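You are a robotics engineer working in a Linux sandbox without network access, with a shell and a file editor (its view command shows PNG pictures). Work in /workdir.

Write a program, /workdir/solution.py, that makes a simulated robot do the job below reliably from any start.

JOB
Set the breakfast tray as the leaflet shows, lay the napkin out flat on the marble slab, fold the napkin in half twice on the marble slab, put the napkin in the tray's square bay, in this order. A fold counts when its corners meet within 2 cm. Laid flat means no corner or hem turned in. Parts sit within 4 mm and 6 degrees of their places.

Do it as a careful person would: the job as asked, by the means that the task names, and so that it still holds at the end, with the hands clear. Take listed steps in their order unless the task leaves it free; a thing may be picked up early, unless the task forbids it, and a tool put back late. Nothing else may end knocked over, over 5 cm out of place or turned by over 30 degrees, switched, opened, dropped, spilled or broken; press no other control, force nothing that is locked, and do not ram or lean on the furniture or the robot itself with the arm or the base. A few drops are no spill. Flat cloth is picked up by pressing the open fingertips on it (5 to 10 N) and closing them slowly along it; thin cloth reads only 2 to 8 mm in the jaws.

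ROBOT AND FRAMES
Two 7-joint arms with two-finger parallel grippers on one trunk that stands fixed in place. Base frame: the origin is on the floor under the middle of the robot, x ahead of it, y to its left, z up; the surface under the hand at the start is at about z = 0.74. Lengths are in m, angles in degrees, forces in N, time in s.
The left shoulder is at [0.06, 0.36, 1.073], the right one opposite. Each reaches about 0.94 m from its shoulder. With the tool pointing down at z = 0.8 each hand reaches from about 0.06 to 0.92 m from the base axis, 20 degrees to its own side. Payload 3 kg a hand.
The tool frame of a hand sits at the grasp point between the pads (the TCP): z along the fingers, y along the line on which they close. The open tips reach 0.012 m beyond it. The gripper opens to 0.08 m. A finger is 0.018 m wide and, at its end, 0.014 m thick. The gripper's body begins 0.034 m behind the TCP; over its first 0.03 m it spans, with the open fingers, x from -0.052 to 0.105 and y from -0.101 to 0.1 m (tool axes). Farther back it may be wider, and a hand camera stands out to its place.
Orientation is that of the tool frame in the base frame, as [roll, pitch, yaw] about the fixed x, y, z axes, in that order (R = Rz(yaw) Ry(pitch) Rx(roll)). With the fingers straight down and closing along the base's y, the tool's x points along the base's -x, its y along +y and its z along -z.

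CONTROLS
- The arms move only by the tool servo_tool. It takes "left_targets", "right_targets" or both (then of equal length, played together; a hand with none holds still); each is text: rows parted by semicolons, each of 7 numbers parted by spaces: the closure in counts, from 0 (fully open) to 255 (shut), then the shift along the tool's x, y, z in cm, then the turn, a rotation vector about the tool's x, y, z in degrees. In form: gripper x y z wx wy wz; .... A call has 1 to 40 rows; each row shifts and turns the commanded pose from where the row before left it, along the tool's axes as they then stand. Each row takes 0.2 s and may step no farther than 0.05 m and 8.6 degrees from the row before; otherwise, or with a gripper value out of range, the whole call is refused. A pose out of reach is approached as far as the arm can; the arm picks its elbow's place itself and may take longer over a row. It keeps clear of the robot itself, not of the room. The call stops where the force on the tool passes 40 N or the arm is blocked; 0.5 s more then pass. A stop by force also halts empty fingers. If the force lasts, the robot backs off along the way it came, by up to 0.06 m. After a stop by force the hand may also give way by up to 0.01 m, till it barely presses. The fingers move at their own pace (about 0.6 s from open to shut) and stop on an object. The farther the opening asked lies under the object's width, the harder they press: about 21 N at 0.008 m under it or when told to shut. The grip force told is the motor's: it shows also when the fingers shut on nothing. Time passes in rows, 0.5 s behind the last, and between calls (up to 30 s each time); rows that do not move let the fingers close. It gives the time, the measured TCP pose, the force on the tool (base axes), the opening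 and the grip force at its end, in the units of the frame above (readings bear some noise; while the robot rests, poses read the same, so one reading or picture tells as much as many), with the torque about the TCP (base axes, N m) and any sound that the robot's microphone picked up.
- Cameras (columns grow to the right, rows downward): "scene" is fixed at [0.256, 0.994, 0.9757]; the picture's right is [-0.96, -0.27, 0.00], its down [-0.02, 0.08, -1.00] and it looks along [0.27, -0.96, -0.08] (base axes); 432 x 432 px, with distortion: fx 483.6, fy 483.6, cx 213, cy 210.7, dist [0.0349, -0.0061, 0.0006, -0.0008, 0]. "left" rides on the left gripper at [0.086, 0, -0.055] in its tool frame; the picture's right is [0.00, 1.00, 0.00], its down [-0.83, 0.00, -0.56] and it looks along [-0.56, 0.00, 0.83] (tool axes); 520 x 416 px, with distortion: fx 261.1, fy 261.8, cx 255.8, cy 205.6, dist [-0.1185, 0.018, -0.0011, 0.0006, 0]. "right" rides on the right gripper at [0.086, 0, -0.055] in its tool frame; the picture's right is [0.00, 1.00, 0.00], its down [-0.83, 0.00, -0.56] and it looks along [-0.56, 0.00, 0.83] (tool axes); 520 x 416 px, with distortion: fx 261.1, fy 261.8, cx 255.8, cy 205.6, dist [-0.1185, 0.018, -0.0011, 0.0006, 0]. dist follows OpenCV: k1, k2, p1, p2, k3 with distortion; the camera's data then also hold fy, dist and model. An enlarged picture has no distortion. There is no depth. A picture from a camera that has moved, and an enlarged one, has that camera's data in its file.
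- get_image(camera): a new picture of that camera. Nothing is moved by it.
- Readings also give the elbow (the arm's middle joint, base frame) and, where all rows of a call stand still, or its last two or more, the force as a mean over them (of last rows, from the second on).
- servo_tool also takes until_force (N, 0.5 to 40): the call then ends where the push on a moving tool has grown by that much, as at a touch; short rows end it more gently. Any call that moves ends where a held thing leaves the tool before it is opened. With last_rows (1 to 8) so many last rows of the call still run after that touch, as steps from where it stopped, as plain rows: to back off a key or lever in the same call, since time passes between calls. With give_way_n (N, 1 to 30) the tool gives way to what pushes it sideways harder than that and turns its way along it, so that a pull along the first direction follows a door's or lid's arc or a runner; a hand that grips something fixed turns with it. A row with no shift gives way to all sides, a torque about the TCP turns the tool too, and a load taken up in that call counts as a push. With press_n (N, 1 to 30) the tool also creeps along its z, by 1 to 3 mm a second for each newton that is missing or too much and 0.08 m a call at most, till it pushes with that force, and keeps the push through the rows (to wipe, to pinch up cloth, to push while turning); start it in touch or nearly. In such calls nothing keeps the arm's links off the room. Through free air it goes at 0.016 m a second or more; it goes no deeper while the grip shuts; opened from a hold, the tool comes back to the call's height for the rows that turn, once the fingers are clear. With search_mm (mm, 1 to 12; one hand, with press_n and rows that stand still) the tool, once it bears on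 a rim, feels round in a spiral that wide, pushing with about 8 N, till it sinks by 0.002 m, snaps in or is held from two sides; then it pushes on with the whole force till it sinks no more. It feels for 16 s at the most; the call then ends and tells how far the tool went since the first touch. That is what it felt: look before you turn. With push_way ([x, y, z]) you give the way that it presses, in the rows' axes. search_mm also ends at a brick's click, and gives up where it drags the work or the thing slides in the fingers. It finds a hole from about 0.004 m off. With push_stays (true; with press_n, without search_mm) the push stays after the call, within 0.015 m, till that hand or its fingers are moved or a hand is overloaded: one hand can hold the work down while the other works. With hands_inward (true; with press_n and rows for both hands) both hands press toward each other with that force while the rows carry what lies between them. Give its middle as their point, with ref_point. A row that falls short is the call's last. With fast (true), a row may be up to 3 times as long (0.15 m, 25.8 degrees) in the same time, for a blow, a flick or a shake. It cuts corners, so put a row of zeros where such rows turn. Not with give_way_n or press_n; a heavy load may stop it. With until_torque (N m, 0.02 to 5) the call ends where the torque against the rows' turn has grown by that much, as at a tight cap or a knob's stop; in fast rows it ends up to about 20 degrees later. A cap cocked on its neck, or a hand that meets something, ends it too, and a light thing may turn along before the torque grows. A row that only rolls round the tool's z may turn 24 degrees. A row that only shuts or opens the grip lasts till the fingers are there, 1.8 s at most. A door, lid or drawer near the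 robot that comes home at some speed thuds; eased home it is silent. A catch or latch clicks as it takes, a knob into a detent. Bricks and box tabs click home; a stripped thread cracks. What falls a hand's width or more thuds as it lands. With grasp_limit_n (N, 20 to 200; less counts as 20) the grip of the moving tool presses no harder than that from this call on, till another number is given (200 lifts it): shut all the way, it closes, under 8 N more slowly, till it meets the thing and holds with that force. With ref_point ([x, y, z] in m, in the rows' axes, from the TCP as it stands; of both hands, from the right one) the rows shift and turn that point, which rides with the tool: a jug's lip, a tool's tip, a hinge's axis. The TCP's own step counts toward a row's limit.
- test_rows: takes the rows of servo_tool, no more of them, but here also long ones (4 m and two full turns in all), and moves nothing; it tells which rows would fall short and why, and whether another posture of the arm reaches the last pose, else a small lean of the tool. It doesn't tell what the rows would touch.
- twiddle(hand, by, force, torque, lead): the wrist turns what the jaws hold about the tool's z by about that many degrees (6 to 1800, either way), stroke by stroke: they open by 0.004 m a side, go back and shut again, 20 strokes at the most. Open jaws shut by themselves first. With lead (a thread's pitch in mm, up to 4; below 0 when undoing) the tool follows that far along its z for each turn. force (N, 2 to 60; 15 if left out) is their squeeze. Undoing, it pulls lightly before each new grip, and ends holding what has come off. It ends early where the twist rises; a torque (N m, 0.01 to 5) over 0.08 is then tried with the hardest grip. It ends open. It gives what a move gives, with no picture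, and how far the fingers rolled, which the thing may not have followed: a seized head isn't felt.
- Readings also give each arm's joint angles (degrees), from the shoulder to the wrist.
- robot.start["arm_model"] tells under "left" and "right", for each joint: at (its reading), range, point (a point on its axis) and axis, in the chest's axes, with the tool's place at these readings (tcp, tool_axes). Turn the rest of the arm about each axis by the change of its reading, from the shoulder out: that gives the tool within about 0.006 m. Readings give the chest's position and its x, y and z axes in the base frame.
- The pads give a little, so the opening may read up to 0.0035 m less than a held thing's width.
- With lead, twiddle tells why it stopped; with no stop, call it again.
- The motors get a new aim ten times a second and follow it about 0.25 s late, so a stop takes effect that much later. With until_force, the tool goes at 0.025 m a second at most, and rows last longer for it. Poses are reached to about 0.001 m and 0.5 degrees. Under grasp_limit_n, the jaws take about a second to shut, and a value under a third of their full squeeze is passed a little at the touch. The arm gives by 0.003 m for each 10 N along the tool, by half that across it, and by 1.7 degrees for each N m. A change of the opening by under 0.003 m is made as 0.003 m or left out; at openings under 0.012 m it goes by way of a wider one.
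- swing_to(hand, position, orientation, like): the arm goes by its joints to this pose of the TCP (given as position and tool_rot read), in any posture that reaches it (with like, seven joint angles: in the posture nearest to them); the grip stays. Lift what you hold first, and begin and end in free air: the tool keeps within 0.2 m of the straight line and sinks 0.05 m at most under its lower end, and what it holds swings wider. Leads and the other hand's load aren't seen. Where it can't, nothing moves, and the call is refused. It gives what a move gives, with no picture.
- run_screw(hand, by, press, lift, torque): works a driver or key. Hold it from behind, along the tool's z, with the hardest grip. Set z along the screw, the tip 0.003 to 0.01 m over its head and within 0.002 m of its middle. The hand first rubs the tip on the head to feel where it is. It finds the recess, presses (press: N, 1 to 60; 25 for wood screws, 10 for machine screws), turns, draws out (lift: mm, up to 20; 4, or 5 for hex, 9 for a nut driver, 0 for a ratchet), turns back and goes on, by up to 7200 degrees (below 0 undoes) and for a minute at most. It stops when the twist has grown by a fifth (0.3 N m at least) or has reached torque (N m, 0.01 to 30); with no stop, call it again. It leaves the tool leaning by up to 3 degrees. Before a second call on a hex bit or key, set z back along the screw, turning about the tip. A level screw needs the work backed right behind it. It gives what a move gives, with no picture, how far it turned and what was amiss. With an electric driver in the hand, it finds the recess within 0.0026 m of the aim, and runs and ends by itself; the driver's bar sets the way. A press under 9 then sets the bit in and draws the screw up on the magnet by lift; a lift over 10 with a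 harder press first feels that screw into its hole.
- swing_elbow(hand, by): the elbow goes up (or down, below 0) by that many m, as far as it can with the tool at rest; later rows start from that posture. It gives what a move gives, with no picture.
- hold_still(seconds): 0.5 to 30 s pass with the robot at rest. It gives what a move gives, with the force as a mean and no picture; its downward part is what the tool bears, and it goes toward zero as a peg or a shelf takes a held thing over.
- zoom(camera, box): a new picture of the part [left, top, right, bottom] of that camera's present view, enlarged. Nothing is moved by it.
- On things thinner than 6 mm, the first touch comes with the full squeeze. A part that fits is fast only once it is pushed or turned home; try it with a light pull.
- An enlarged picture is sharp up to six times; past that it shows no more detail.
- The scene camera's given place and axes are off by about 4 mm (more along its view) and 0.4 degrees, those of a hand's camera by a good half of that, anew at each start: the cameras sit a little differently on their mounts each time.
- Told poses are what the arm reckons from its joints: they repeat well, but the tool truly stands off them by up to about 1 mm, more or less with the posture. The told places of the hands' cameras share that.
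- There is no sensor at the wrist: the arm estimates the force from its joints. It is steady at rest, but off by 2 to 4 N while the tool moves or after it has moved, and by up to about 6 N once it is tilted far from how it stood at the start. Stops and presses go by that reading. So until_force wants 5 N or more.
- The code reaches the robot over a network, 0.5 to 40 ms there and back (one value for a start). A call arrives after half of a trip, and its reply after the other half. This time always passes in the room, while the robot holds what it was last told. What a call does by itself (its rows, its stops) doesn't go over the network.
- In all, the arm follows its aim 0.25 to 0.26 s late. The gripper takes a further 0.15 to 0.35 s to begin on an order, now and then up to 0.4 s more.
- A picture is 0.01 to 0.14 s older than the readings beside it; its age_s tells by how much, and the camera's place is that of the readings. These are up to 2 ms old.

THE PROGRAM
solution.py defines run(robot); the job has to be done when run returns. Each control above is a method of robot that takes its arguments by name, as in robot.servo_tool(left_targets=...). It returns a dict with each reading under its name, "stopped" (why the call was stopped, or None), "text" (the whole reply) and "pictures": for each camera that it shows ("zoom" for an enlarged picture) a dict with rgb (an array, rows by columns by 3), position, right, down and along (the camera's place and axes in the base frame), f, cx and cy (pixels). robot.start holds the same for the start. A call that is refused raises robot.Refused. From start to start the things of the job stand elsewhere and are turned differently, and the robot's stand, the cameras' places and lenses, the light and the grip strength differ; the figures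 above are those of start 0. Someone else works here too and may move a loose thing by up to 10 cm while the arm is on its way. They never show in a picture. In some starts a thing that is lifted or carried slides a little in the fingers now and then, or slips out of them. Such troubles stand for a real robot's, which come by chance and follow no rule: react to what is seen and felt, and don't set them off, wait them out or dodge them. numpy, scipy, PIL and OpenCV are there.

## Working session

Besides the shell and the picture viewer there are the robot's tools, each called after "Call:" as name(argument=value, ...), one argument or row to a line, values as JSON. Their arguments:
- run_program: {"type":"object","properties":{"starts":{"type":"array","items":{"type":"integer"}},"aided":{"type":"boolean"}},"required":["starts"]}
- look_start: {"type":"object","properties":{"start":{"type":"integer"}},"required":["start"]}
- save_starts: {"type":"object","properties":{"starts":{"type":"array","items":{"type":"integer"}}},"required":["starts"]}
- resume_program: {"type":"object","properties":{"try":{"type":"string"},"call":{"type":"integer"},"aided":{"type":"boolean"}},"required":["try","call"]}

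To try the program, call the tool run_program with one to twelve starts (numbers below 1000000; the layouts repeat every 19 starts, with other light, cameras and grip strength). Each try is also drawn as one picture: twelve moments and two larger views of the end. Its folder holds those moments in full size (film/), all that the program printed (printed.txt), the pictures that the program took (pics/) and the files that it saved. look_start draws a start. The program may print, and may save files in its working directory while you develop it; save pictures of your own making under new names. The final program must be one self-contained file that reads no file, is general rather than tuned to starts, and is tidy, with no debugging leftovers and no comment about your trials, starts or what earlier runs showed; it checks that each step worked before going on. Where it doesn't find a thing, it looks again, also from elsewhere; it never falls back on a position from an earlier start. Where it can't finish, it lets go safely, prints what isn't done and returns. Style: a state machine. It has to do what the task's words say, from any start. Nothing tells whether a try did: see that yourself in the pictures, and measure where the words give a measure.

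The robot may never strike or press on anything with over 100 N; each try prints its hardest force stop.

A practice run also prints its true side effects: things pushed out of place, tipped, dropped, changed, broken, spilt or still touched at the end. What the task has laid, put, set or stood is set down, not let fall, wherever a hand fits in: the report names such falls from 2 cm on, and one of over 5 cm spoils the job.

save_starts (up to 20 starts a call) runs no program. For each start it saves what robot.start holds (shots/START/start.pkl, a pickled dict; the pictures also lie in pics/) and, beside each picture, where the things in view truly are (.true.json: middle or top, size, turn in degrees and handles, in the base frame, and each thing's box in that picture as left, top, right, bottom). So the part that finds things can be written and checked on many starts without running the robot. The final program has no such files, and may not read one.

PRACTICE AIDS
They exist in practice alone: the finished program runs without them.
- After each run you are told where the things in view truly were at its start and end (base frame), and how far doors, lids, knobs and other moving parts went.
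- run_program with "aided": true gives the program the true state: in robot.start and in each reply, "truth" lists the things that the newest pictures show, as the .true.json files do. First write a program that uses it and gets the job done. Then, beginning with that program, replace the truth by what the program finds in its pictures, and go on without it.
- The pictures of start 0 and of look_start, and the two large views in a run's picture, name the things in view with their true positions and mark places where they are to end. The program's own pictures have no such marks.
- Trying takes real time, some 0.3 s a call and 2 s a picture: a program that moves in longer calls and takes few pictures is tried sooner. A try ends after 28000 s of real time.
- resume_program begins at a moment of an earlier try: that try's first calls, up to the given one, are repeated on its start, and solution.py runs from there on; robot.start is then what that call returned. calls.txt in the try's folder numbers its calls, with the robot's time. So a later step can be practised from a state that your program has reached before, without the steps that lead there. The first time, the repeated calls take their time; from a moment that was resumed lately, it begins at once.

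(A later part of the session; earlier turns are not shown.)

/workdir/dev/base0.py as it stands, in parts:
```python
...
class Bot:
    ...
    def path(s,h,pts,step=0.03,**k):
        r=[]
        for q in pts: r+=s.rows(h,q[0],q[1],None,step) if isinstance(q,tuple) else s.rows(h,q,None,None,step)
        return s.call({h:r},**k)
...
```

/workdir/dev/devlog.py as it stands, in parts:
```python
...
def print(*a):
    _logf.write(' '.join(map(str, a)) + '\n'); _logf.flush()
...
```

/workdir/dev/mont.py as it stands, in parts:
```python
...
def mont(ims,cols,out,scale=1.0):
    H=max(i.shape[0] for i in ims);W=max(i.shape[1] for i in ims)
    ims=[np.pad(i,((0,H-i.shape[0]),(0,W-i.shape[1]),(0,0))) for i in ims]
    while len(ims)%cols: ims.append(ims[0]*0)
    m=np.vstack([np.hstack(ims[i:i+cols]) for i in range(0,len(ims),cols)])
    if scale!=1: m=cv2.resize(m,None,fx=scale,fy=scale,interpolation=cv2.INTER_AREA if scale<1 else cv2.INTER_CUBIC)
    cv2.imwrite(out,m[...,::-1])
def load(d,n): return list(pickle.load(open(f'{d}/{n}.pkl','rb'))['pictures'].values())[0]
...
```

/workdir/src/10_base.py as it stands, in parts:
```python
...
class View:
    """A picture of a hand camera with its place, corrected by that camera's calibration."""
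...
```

```bash
cd /workdir; ls; cat src/10_base.py
```

```text
dev
pics
runs
shots
solution.py
src
start0
view
"""Sets the breakfast tray, lays the napkin flat, folds it twice and puts it in the tray's bay."""
import cv2
import numpy as np
from scipy import ndimage, optimize
from scipy.spatial.transform import Rotation

TABLE = 0.74
HANDS = ("left", "right")
SIDE = {"left": 1, "right": -1}
OTHER = {"left": "right", "right": "left"}
SHOULDER = {"left": np.array([0.06, 0.36]), "right": np.array([0.06, -0.36])}
WRIST_RANGE = {"left": (-195, 105), "right": (-105, 195)}
OPEN = 0.08
TIP = 0.012
CAMERA_AT = np.array([0.086, 0.0, -0.055])
CAMERA_PITCH = 34.0


class Trouble(Exception):
    """A step did not work out."""


# ---------------------------------------------------------------- geometry

def unit(degrees):
    a = np.radians(degrees)
    return np.stack([np.cos(a), np.sin(a)], -1)


def bearing(v):
    v = np.asarray(v)
    return np.degrees(np.arctan2(v[..., 1], v[..., 0]))


def wrap(degrees, period=360.0):
    return (degrees + period / 2) % period - period / 2


def norm(v):
    return np.linalg.norm(v, axis=-1)


def lift(xy, z):
    xy = np.asarray(xy, float)[..., :2]
    return np.concatenate([xy, np.broadcast_to(z, xy.shape[:-1])[..., None]], -1)


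def to_world(frame, points):
    """Points given in a planar frame (x, y, heading) as points of the base frame."""
    points = np.array(points, float)
    points[..., :2] = frame[:2] + points[..., :1] * unit(frame[2]) + points[..., 1:2] * unit(frame[2] + 90)
    return points


def to_frame(frame, points):
    points = np.array(points, float)
    d = points[..., :2] - frame[:2]
    points[..., :2] = np.stack([d @ unit(frame[2]), d @ unit(frame[2] + 90)], -1)
    return points


def pose(xy, z, yaw, pitch=0.0, lean=(0.0, 0.0)):
    """A tool pose as (x, y, z, yaw, tilt about x, tilt about y).

    Yaw is the way the camera faces. Pitch tilts the wrist that way, about the closing line; lean tilts it
    toward a direction of the base frame, by the vector's length in degrees.
    """
    toward = pitch * unit(yaw) + lean
    return np.array([xy[0], xy[1], z, yaw, -toward[1], toward[0]], float)


def shifted(p, dx=0.0, dy=0.0, dz=0.0):
    return p + [dx, dy, dz, 0, 0, 0]


def at_height(p, z):
    return shifted(p, dz=z - p[2])


def axes(p):
    tilt = Rotation.from_rotvec([p[4], p[5], 0], degrees=True)
    return (tilt * Rotation.from_euler("z", p[3], degrees=True)).as_matrix() @ np.diag([-1.0, 1.0, -1.0])


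def pose_from(position, rot, near_yaw):
    matrix = Rotation.from_euler("xyz", rot, degrees=True).as_matrix()
    up = -matrix[:, 2]
    axis = np.cross([0, 0, 1], up)
    tilt = axis / max(norm(axis), 1e-9) * np.arccos(np.clip(up[2], -1, 1))
    yaw = bearing(-(Rotation.from_rotvec(-tilt).as_matrix() @ matrix)[:, 0])
    return np.array([*position, near_yaw + wrap(yaw - near_yaw), *np.degrees(tilt[:2])])


def viewpoint(target, distance, yaw, slant=0.0):
    """The pose whose camera looks at a table point from that far, slanted from straight down."""
    p = pose((0, 0), 0, yaw, CAMERA_PITCH - slant)
    back = np.array([*(-np.sin(np.radians(slant)) * unit(yaw)), np.cos(np.radians(slant))])
    p[:3] = lift(target, TABLE) + distance * back - axes(p) @ CAMERA_AT
    return p


def wrist_allows(hand, p):
    low, high = WRIST_RANGE[hand]
    return low <= p[3] - bearing(p[:2] - SHOULDER[hand]) <= high


# ---------------------------------------------------------------- pictures

def box_points(x, y, z):
    return np.array([[a, b, c] for a in x for b in y for c in z])


class View:
    """A picture of a hand camera with its place, corrected by that camera's calibration."""

    def __init__(self, picture, tool, opening, correction):
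        self.rgb = picture["rgb"]
        self.size = np.array(self.rgb.shape[1::-1])
        self.focal = np.array([picture["f"], picture.get("fy", picture["f"])])
        self.middle = np.array([picture["cx"], picture["cy"]])
        self.dist = np.array(picture.get("dist", np.zeros(5)), float)
        self.told_position = np.array(picture["position"], float)
        self.told_axes = np.array([picture["right"], picture["down"], picture["along"]], float).T
        self.tool, self.opening = tool, opening
        self.correct(correction)
        self.free = self._unhidden()
        self._log = self._gradient = None

    def correct(self, correction):
        self.position = self.told_position + self.told_axes @ correction[:3]
        self.axes = self.told_axes @ Rotation.from_rotvec(correction[3:]).as_matrix()

    def project(self, points):
        d = (np.asarray(points) - self.position) @ self.axes
        depth = np.maximum(d[..., 2], 1e-3)
        x, y = np.clip(d[..., 0] / depth, -2, 2), np.clip(d[..., 1] / depth, -2, 2)
        k1, k2, p1, p2, _ = self.dist
        r2 = x * x + y * y
        k = 1 + k1 * r2 + k2 * r2 * r2
        bent = [x * k + 2 * p1 * x * y + p2 * (r2 + 2 * x * x), y * k + p1 * (r2 + 2 * y * y) + 2 * p2 * x * y]
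        return np.stack(bent, -1) * self.focal + self.middle

    def ground(self, pixels, z=TABLE):
        """Where the rays of these pixels meet the level z."""
        flat = ((np.asarray(pixels, float) - self.middle) / self.focal).reshape(-1, 1, 2)
        rays = lift(cv2.undistortPoints(flat, np.eye(3), self.dist)[:, 0], 1.0) @ self.axes.T
        return (self.position + rays * ((z - self.position[2]) / rays[:, 2:]))[:, :2]

    def _unhidden(self):
        """The pixels that the hand's own fingers and body leave free."""
        free = np.ones(self.rgb.shape[:2], np.uint8)
        gap = self.opening / 2
        blocks = [box_points((-0.03, 0.022), (-0.1, 0.1), (-0.04, -0.032))]
        for s in (-1, 1):
            pad = box_points((-0.011, 0.011), (s * (gap - 0.002), s * (gap + 0.016)), (-0.009, 0.014))
            root = box_points((-0.012, 0.012), (s * (gap + 0.004), s * (gap + 0.028)), (-0.04, -0.026))
            blocks += [pad, np.vstack([pad[::2], root])]
        for block in blocks:
            pixels = self.project(self.tool[:3] + block @ axes(self.tool).T)
            cv2.fillConvexPoly(free, cv2.convexHull(np.round(pixels).astype(np.int32)), 0)
        free[[0, -1]] = free[:, [0, -1]] = 0
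        return free

    def sample(self, image, pixels, border=cv2.BORDER_REPLICATE):
        flat = np.asarray(pixels, np.float32).reshape(-1, 2)
        padded = np.pad(flat, ((0, -len(flat) % 512), (0, 0))).reshape(-1, 512, 2)
        values = cv2.remap(image, padded, None, cv2.INTER_LINEAR, borderMode=border)
        return values.reshape(-1, *image.shape[2:])[:len(flat)].reshape(*pixels.shape[:-1], *image.shape[2:])

    def sees(self, pixels):
        return self.sample(self.free, pixels, cv2.BORDER_CONSTANT) > 0

    @property
    def log(self):
        """Log colours, in which shade and colour cast only add a constant."""
        if self._log is None:
            self._log = np.log(cv2.GaussianBlur(self.rgb.astype(np.float32), (0, 0), 0.9) + 8)
        return self._log

    def from_above(self, grid, z=TABLE):
        """The log colours at the points of a grid on the level z, and which of them are in sight."""
        pixels = self.project(lift(grid, z))
        return self.sample(self.log, pixels), self.sees(pixels)


def make_grid(low, high, step):
    x, y = (np.arange(a, b + step / 2, step) for a, b in zip(low, high))
    return np.stack(np.meshgrid(x, y, indexing="ij"), -1)


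# ---------------------------------------------------------------- the arms

def counts(opening):
    return int(round(np.clip(255 * (1 - opening / OPEN), 0, 255)))


class Arms:
    """Moves the hands to poses of the base frame and takes their pictures."""

    def __init__(self, robot):
        self.robot = robot
        self.reading = robot.start
        self.aim = {hand: np.zeros(6) for hand in HANDS}
        self.aim = {hand: self.measured(hand) for hand in HANDS}
        self.closure = {hand: counts(self.opening(hand)) for hand in HANDS}
        self.correction = {hand: np.zeros(6) for hand in HANDS}
        self.lens = {}

    def measured(self, hand):
        return pose_from(self.reading[hand + "_position"], self.reading[hand + "_tool_rot"], self.aim[hand][3])

    def opening(self, hand):
        return self.reading[hand + "_grip_width"]

    def force(self, hand):
        return np.array(self.reading.get(hand + "_mean force", self.reading[hand + "_force"]))

    def _track(self, paths, step, turn):
        """The poses, row by row, that take each hand through its waypoints in step with the other."""
        tracks = {hand: [self.aim[hand]] for hand in paths}
        for goals in zip(*paths.values()):
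            spans = [goal - track[-1] for goal, track in zip(goals, tracks.values())]
            n = max(max(norm(s[:3]) / step, np.hypot(s[3], norm(s[4:])) * 1.15 / turn) for s in spans)
            n = max(1, int(np.ceil(n - 1e-6)))
            for span, track in zip(spans, tracks.values()):
                start = track[-1]
                track += [start + span * (i + 1) / n for i in range(n)]
        return tracks

    def _rows(self, hand, track):
        rows = []
        for a, b in zip(track, track[1:]):
            shift = axes(a).T @ (b[:3] - a[:3]) * 100
            turn = Rotation.from_matrix(axes(a).T @ axes(b)).as_rotvec(degrees=True)
            rows.append(f"{self.closure[hand]} " + " ".join(f"{v:.4f}" for v in (*shift, *turn)))
        return rows

    def _servo(self, rows, **options):
        self.reading = self.robot.servo_tool(**{h + "_targets": ";".join(r) for h, r in rows.items()}, **options)
        return self.reading["stopped"]

    def move_both(self, paths, step=0.045, turn=8.4, settle=0, **options):
        """Runs the waypoints of one hand or both. Tells why the move ended early, or None."""
        tracks = self._track(paths, step, turn)
        tracks = {hand: track + [track[-1]] * settle for hand, track in tracks.items()}
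        for first in range(0, len(next(iter(tracks.values()))) - 1, 40):
            part = {hand: track[first:first + 41] for hand, track in tracks.items()}
            stopped = self._servo({hand: self._rows(hand, track) for hand, track in part.items()}, **options)
            for hand, track in part.items():
                self.aim[hand] = track[-1]
                miss = self.measured(hand) - track[-1]
                if stopped or norm(miss[:3]) > 0.003 or norm(miss[3:]) > 1.5:
                    self.aim[hand] = self.measured(hand)
                if not stopped and (norm(miss[:3]) > 0.012 or norm(miss[3:]) > 5):
                    stopped = "fell short"
            if stopped:
                return stopped
        return None

    def move(self, hand, *waypoints, **options):
        return self.move_both({hand: waypoints}, **options)

    def home_in(self, hand, goal, tolerance=0.0006):
        """Takes out what a free hand's measured pose still lacks of the goal."""
        for _ in range(3):
            miss = goal - self.measured(hand)
            if norm(miss[:3]) < tolerance and norm(miss[3:]) < 0.6:
                break
            if self.move(hand, self.aim[hand] + miss, settle=1):
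                return
        self.aim[hand] = goal.copy()

    def reaches(self, paths):
        """Whether the arms can follow these waypoints from where they are."""
        if not all(wrist_allows(hand, p) for hand, path in paths.items() for p in path):
            return False
        tracks = self._track(paths, 0.15, 30)
        rows = {hand + "_targets": ";".join(self._rows(hand, track)) for hand, track in tracks.items()}
        try:
            return "fall short" not in self.robot.test_rows(**rows)["text"]
        except self.robot.Refused:
            return False

    def set_opening(self, hand, opening):
        """The opening that the next move goes to."""
        self.closure[hand] = counts(opening)

    def grip(self, hand, *openings, **options):
        self.set_opening(hand, openings[-1])
        return self._servo({hand: [f"{counts(w)} 0 0 0 0 0 0" for w in openings]}, **options)

    def look(self, hand):
        picture = self.robot.get_image(camera=hand)["pictures"][hand]
        return View(picture, self.measured(hand), self.opening(hand), self.correction[hand])

    def zoom(self, hand, points):
        """An enlarged picture that takes in these points, as far as the camera sees them."""
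        whole = self.lens.get(hand) or self.look(hand)
        self.lens[hand] = whole
        tool = self.measured(hand)
        in_tool = (np.reshape(points, (-1, 3)) - tool[:3]) @ axes(tool)
        pixels = whole.project(whole.tool[:3] + in_tool @ axes(whole.tool).T)
        low, high = np.clip(pixels.min(0), 0, whole.size), np.clip(pixels.max(0), 0, whole.size)
        span = whole.size * np.clip(np.max((high - low) / whole.size), 0.17, 1.0)
        corner = np.clip((low + high - span) / 2, 0, whole.size - span)
        box = [int(v) for v in (*corner, *(corner + span))]
        picture = self.robot.zoom(camera=hand, box=box)["pictures"]["zoom"]
        return View(picture, tool, self.opening(hand), self.correction[hand])
```

```bash
cd /workdir; ls dev runs runs/010_start0 runs/010_start0/*/ | head -120; cat dev/devlog.py; cat dev/mont.py; cat runs/010_start0/log.txt; diff <(cat src/10_base.py) solution.py | head -150
```

```text
dev:
base0.py
devlog.py
mont.py
summ.py

runs:
002_start0
003_start0
004_start2
005_start1
005_start3
005_start4
005_start7
005_start8
005_start9
006_start8
007_start8
008_start10
008_start2
008_start5
008_start6
008_start7
008_start8
009_start1
009_start10
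009_start2
009_start7
010_start0
010_start1
010_start10
010_start11
010_start2
010_start3
010_start4
010_start5
010_start6
010_start7
010_start8
010_start9

runs/010_start0:
calls.txt
film
film.png
l1.pkl
l2.pkl
l3.pkl
l4.pkl
leaf.pkl
log.txt
p0.pkl
p0z.pkl
p1.pkl
p1z.pkl
p2.pkl
pics
printed.txt
r0.pkl
r1.pkl
r2.pkl
r3.pkl
r4.pkl
solution.py
t0.pkl
t0z.pkl
t1.pkl
truth.pkl

runs/010_start0/film/:
00_0s.png
01_5s.png
02_5s.png
03_10s.png
04_18s.png
05_25s.png
06_25s.png
07_31s.png
08_39s.png
09_46s.png
10_46s.png
11_46s.png

runs/010_start0/pics/:
000_left.json
000_left.png
000_right.json
000_right.png
000_scene.json
000_scene.png
004_right.json
004_right.png
005_right.json
005_right.png
006_zoom.json
006_zoom.png
008_right.json
008_right.png
011_right.json
011_right.png
013_right.json
013_right.png
016_right.json
016_right.png
018_right.json
018_right.png
019_zoom.json
019_zoom.png
021_right.json
021_right.png
025_left.json
025_left.png
028_left.json
028_left.png
030_left.json
030_left.png
033_left.json
033_left.png
035_left.json
035_left.png

# ---- dev only
import pickle as _pk, time as _time
_logf = open('log.txt', 'a')
np.set_printoptions(precision=4, suppress=True, linewidth=200)
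def print(*a):
    _logf.write(' '.join(map(str, a)) + '\n'); _logf.flush()
_N = [0]
def keep(name, view):
    _pk.dump(dict(pic=dict(rgb=view.rgb, f=view.focal[0], fy=view.focal[1], cx=view.middle[0], cy=view.middle[1], dist=view.dist, position=view.told_position,
        right=view.told_axes[:, 0], down=view.told_axes[:, 1], along=view.told_axes[:, 2]), tool=view.tool, opening=view.opening), open(name + '.pkl', 'wb'))
    return view
import pickle,cv2,numpy as np,sys
def mont(ims,cols,out,scale=1.0):
    H=max(i.shape[0] for i in ims);W=max(i.shape[1] for i in ims)
    ims=[np.pad(i,((0,H-i.shape[0]),(0,W-i.shape[1]),(0,0))) for i in ims]
    while len(ims)%cols: ims.append(ims[0]*0)
    m=np.vstack([np.hstack(ims[i:i+cols]) for i in range(0,len(ims),cols)])
    if scale!=1: m=cv2.resize(m,None,fx=scale,fy=scale,interpolation=cv2.INTER_AREA if scale<1 else cv2.INTER_CUBIC)
    cv2.imwrite(out,m[...,::-1])
def load(d,n): return list(pickle.load(open(f'{d}/{n}.pkl','rb'))['pictures'].values())[0]
if __name__=='__main__':
    d=sys.argv[1]; cols=int(sys.argv[2]); sc=float(sys.argv[3])
    ims=[]
    for n in sys.argv[4:]:
        im=np.ascontiguousarray(load(d,n)['rgb'][::-1,::-1]); cv2.putText(im,n,(5,20),0,.7,(0,255,0),2); ims.append(im)
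    mont(ims,cols,'view/a.png',sc)
r0 None [ 0.0003  0.0004 -0.0001 -0.1     0.038  -0.2   ]
r1 None [ 0.0008  0.      0.0001 -0.0219 -0.3151  0.0984]
r2 None [ 0.0007  0.0004  0.0002 -0.1923  0.2088 -0.0339]
r3 None [ 0.001   0.0009 -0.0003  0.     -0.0347 -0.197 ]
r4 None [ 0.0002  0.0002 -0.0002 -0.2    -0.1396  0.158 ]
t0 None [ 0.0001  0.      0.0004 -0.0427  0.206   0.0999]
t1 None [-0.0001 -0.0001 -0.0001  0.1     0.0105  0.    ]
l1 None [ 0.0001 -0.0001 -0.0002 -0.2481 -0.0187  0.1138]
l2 None [ 0.     -0.0004  0.0005 -0.0923 -0.182   0.1184]
l3 None [ 0.0006 -0.0006 -0.0006  0.1425  0.244   0.0435]
l4 None [ 0.0004 -0.0002  0.0005  0.1    -0.0166  0.0287]
p0 None [-0.0006  0.0001  0.0003  0.      0.     -0.2   ]
p1 None [-0.      0.      0.0003 -0.0157  0.2008 -0.    ]
p2 None [-0.0006 -0.0004 -0.      0.0879 -0.1346 -0.1665]
every row is in reach
309a310,351
> 
> # ---- dev only
> import pickle as _pk, time as _time
> _logf = open('log.txt', 'a')
> np.set_printoptions(precision=4, suppress=True, linewidth=200)
> def print(*a):
>     _logf.write(' '.join(map(str, a)) + '\n'); _logf.flush()
> _N = [0]
> def keep(name, view):
>     _pk.dump(dict(pic=dict(rgb=view.rgb, f=view.focal[0], fy=view.focal[1], cx=view.middle[0], cy=view.middle[1], dist=view.dist, position=view.told_position,
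>         right=view.told_axes[:, 0], down=view.told_axes[:, 1], along=view.told_axes[:, 2]), tool=view.tool, opening=view.opening), open(name + '.pkl', 'wb'))
>     return view
> def run(robot):
>     a=Arms(robot)
>     T={t['name']:t for t in robot.start['truth']}
>     S=np.array(T["tray's square bay"]['top'][:2])+[0.074,0.346]
>     def go(h,p,name):
>         r=a.move(h,p,settle=2); print(name,r,a.measured(h)-p); keep(name,a.look(h))
>     park={h:pose((0.42,0.40*SIDE[h]),1.06,0) for h in HANDS}
>     a.move_both({h:[at_height(a.aim[h],1.08),park[h]] for h in HANDS})
>     go('right',viewpoint((0.56,-0.12),0.50,0,12),'r0')
>     for y in (0.0,):
>         keep('leaf',a.zoom('right',[[S[0]+0.16,S[1]-0.22,0.74],[S[0]+0.28,S[1]-0.06,0.87]]))
>     go('right',viewpoint(S+[-0.05,0],0.40,20,5),'r1')
>     go('right',viewpoint(S+[-0.05,0],0.30,100,25),'r2')
>     go('right',viewpoint(S+[-0.08,0],0.36,170,10),'r3')
>     go('right',viewpoint(S+[-0.02,0],0.27,60,15),'r4')
>     go('right',viewpoint(S+[0.03,-0.346],0.30,0,10),'t0')
>     keep('t0z',a.zoom('right',box_points(S[0]+np.array([0.02,0.18]),S[1]-0.346+np.array([-.12,.12]),[0.76])))
>     go('right',viewpoint(S+[0.09,-0.346],0.22,0,40),'t1')
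>     a.move('right',park['right'])
>     go('left',viewpoint(S+[-0.05,0],0.40,-20,5),'l1')
>     go('left',viewpoint(S+[-0.05,0],0.30,-100,25),'l2')
>     go('left',viewpoint(S+[-0.08,0],0.36,-170,10),'l3')
>     go('left',viewpoint(S+[-0.02,0],0.27,-60,15),'l4')
>     go('left',viewpoint(S+[-0.05,0.34],0.36,0,10),'p0')
>     keep('p0z',a.zoom('left',box_points(S[0]+np.array([-0.21,0.1]),S[1]+np.array([.2,.48]),[0.76])))
>     go('left',viewpoint(S+[0.16,0.34],0.38,0,25),'p1')
>     keep('p1z',a.zoom('left',box_points(S[0]+np.array([0.0,0.35]),S[1]+np.array([.2,.48]),[0.76])))
>     go('left',viewpoint(S+[0.02,0.32],0.38,-60,20),'p2')
>     print(robot.test_rows(left_targets='0 0 5 0 0 0 0')['text'])
>     _pk.dump(dict(S=S,truth=robot.start['truth']),open('truth.pkl','wb'))
```

```bash
cd /workdir; cat > dev/lib.py <<'E'
import sys,pickle,glob,os,json,time
import numpy as np, cv2
sys.path.insert(0,'/workdir/dev')
from mont import mont
np.set_printoptions(precision=4, suppress=True, linewidth=200)
def source(upto='9'):
    g={}
    src='\n\n'.join(open(f).read() for f in sorted(glob.glob('/workdir/src/*.py')) if os.path.basename(f)<upto+'~')
    open('/tmp/_all.py','w').write(src)
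    exec(compile(src,'/tmp/_all.py','exec'),g)
    return g
G=source()
globals().update({k:v for k,v in G.items() if not k.startswith('__')})
def V(d,n,corr=np.zeros(6)):
    if not d.startswith('/'): d='/workdir/runs/'+d
    x=pickle.load(open(f'{d}/{n}.pkl','rb'))
    return View(x['pic'],x['tool'],x['opening'],np.array(x.get('corr',corr) if corr is None else corr,float))
def up(im): return np.ascontiguousarray(im[::-1,::-1])
def lab(im,t):
    im=np.ascontiguousarray(im); cv2.putText(im,str(t),(5,20),0,.6,(0,255,0),2); return im
E
python3 - <<'E'
import sys; sys.path.insert(0,'/workdir/dev')
from lib import *
ims=[lab(up(V('010_start0',n).rgb),n) for n in 'r0 leaf r1 r2 r3 r4 t0 t0z t1 l1 l2 p0 p0z p1 p1z p2'.split()]
mont(ims,4,'/workdir/view/a.png',0.9)
E
```

```text
(no output)
```

View /workdir/view/a.png

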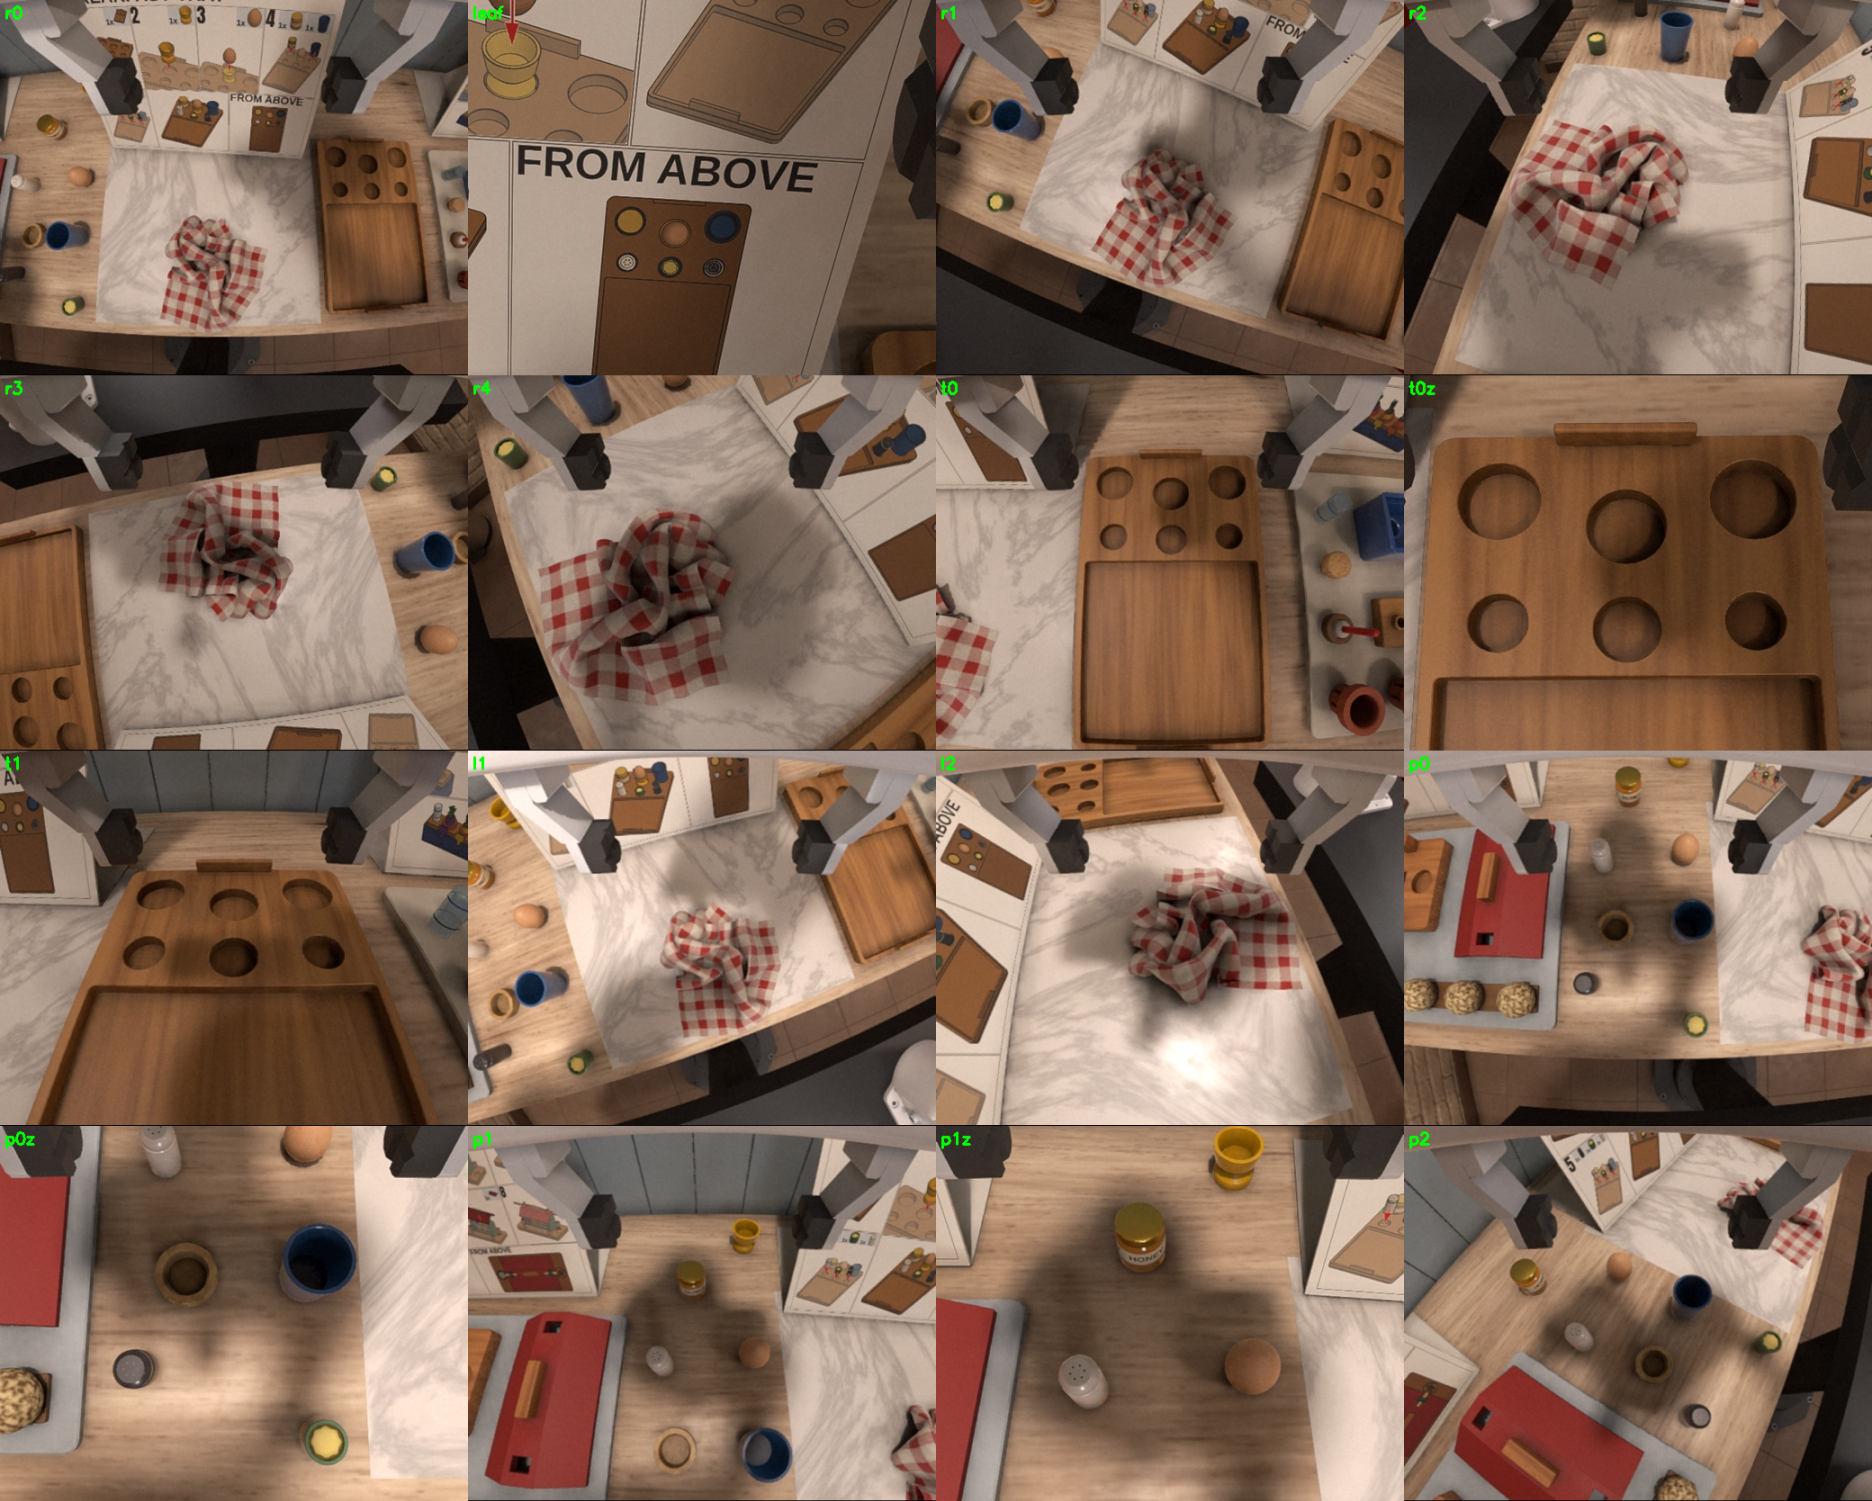

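```bash
cd /workdir; python3 - <<'E'
import sys; sys.path.insert(0,'/workdir/dev')
from lib import *
ims=[lab(up(V(f'010_start{s}','leaf').rgb),s) for s in range(12)]
mont(ims,4,'/workdir/view/a.png',0.6)
ims=[lab(up(V(f'010_start{s}','r0').rgb),s) for s in range(12)]
mont(ims,4,'/workdir/view/b.png',0.9)
E
grep -h -v None runs/010_start*/log.txt | sort | uniq -c; python3 -c "
import pickle
d=pickle.load(open('/workdir/runs/010_start0/truth.pkl','rb'))
for t in d['truth']: print(t)
"
```

```text
     12 every row is in reach
      1 l1 fell short [-0.0076  0.017  -0.0004  0.6763 -0.2851 -1.1692]
{'name': 'blue coffee beaker', 'centre': [0.46, 0.215, 0.773], 'size': [0.055, 0.055, 0.066], 'yaw': 96.0, 'tilt': 0, 'foot_top_z': [0.74, 0.806]}
{'name': 'small honey pot', 'centre': [0.704, 0.304, 0.766], 'size': [0.044, 0.044, 0.052], 'yaw': 170.0, 'tilt': 0, 'foot_top_z': [0.74, 0.792]}
{'name': 'yellow egg cup', 'centre': [0.799, 0.211, 0.763], 'size': [0.049, 0.049, 0.046], 'yaw': -121.0, 'tilt': 0, 'foot_top_z': [0.74, 0.786]}
{'name': 'boiled egg', 'centre': [0.585, 0.213, 0.767], 'size': [0.042, 0.042, 0.054], 'yaw': -59.0, 'tilt': 0, 'foot_top_z': [0.74, 0.794]}
{'name': 'salt shaker', 'centre': [0.571, 0.343, 0.769], 'size': [0.03, 0.03, 0.058], 'yaw': -16.0, 'tilt': 0, 'foot_top_z': [0.74, 0.798]}
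{'name': 'pepper shaker', 'centre': [0.379, 0.354, 0.769], 'size': [0.03, 0.03, 0.058], 'yaw': -150.0, 'tilt': 0, 'foot_top_z': [0.74, 0.798]}
{'name': 'green butter pot', 'centre': [0.323, 0.207, 0.754], 'size': [0.034, 0.034, 0.028], 'yaw': -157.0, 'tilt': 0, 'foot_top_z': [0.74, 0.768]}
{'name': 'napkin', 'centre': [0.409, -0.063, 0.755], 'corners': [[0.291, -0.11, 0.746], [0.437, -0.183, 0.741], [0.502, -0.023, 0.741], [0.303, 0.031, 0.743]], 'top_z': 0.791, 'own_corners': [[0.443, -0.031, 0.741], [0.498, -0.092, 0.759], [0.437, -0.183, 0.741], [0.303, 0.031, 0.743]], 'lies_open': 0.33}
{'name': 'marble slab', 'top': [0.495, -0.06, 0.74], 'size': [0.45, 0.41], 'yaw': 90.0}
{'name': "tray's square bay", 'top': [0.421, -0.406, 0.747], 'size': [0.206, 0.206], 'yaw': -90.0}
{'name': 'wooden egg rest', 'centre': [0.46, 0.32, 0.749], 'size': [0.054, 0.054, 0.018], 'yaw': -90.0, 'tilt': 0, 'foot_top_z': [0.74, 0.758]}
{'name': 'red feeder roof', 'centre': [0.525, 0.5, 0.78], 'size': [0.224, 0.144, 0.056], 'yaw': 0.0, 'tilt': 0, 'foot_top_z': [0.752, 0.808]}
{'name': 'breakfast leaflet', 'centre': [0.738, -0.061, 0.873], 'size': [0.42, 0.193, 0.265], 'yaw': -94.0, 'tilt': 0, 'foot_top_z': [0.74, 1.005]}
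{'name': 'fat ball', 'centre': [0.355, 0.45, 0.781], 'size': [0.049, 0.049, 0.049], 'yaw': -90.0, 'tilt': 0, 'foot_top_z': [0.756, 0.805]}
{'name': 'breakfast tray', 'centre': [0.488, -0.406, 0.756], 'size': [0.222, 0.356, 0.033], 'yaw': -90.0, 'tilt': 0, 'foot_top_z': [0.74, 0.773]}
{'name': 'fat ball', 'centre': [0.355, 0.53, 0.781], 'size': [0.049, 0.049, 0.049], 'yaw': -90.0, 'tilt': 0, 'foot_top_z': [0.756, 0.805]}
```

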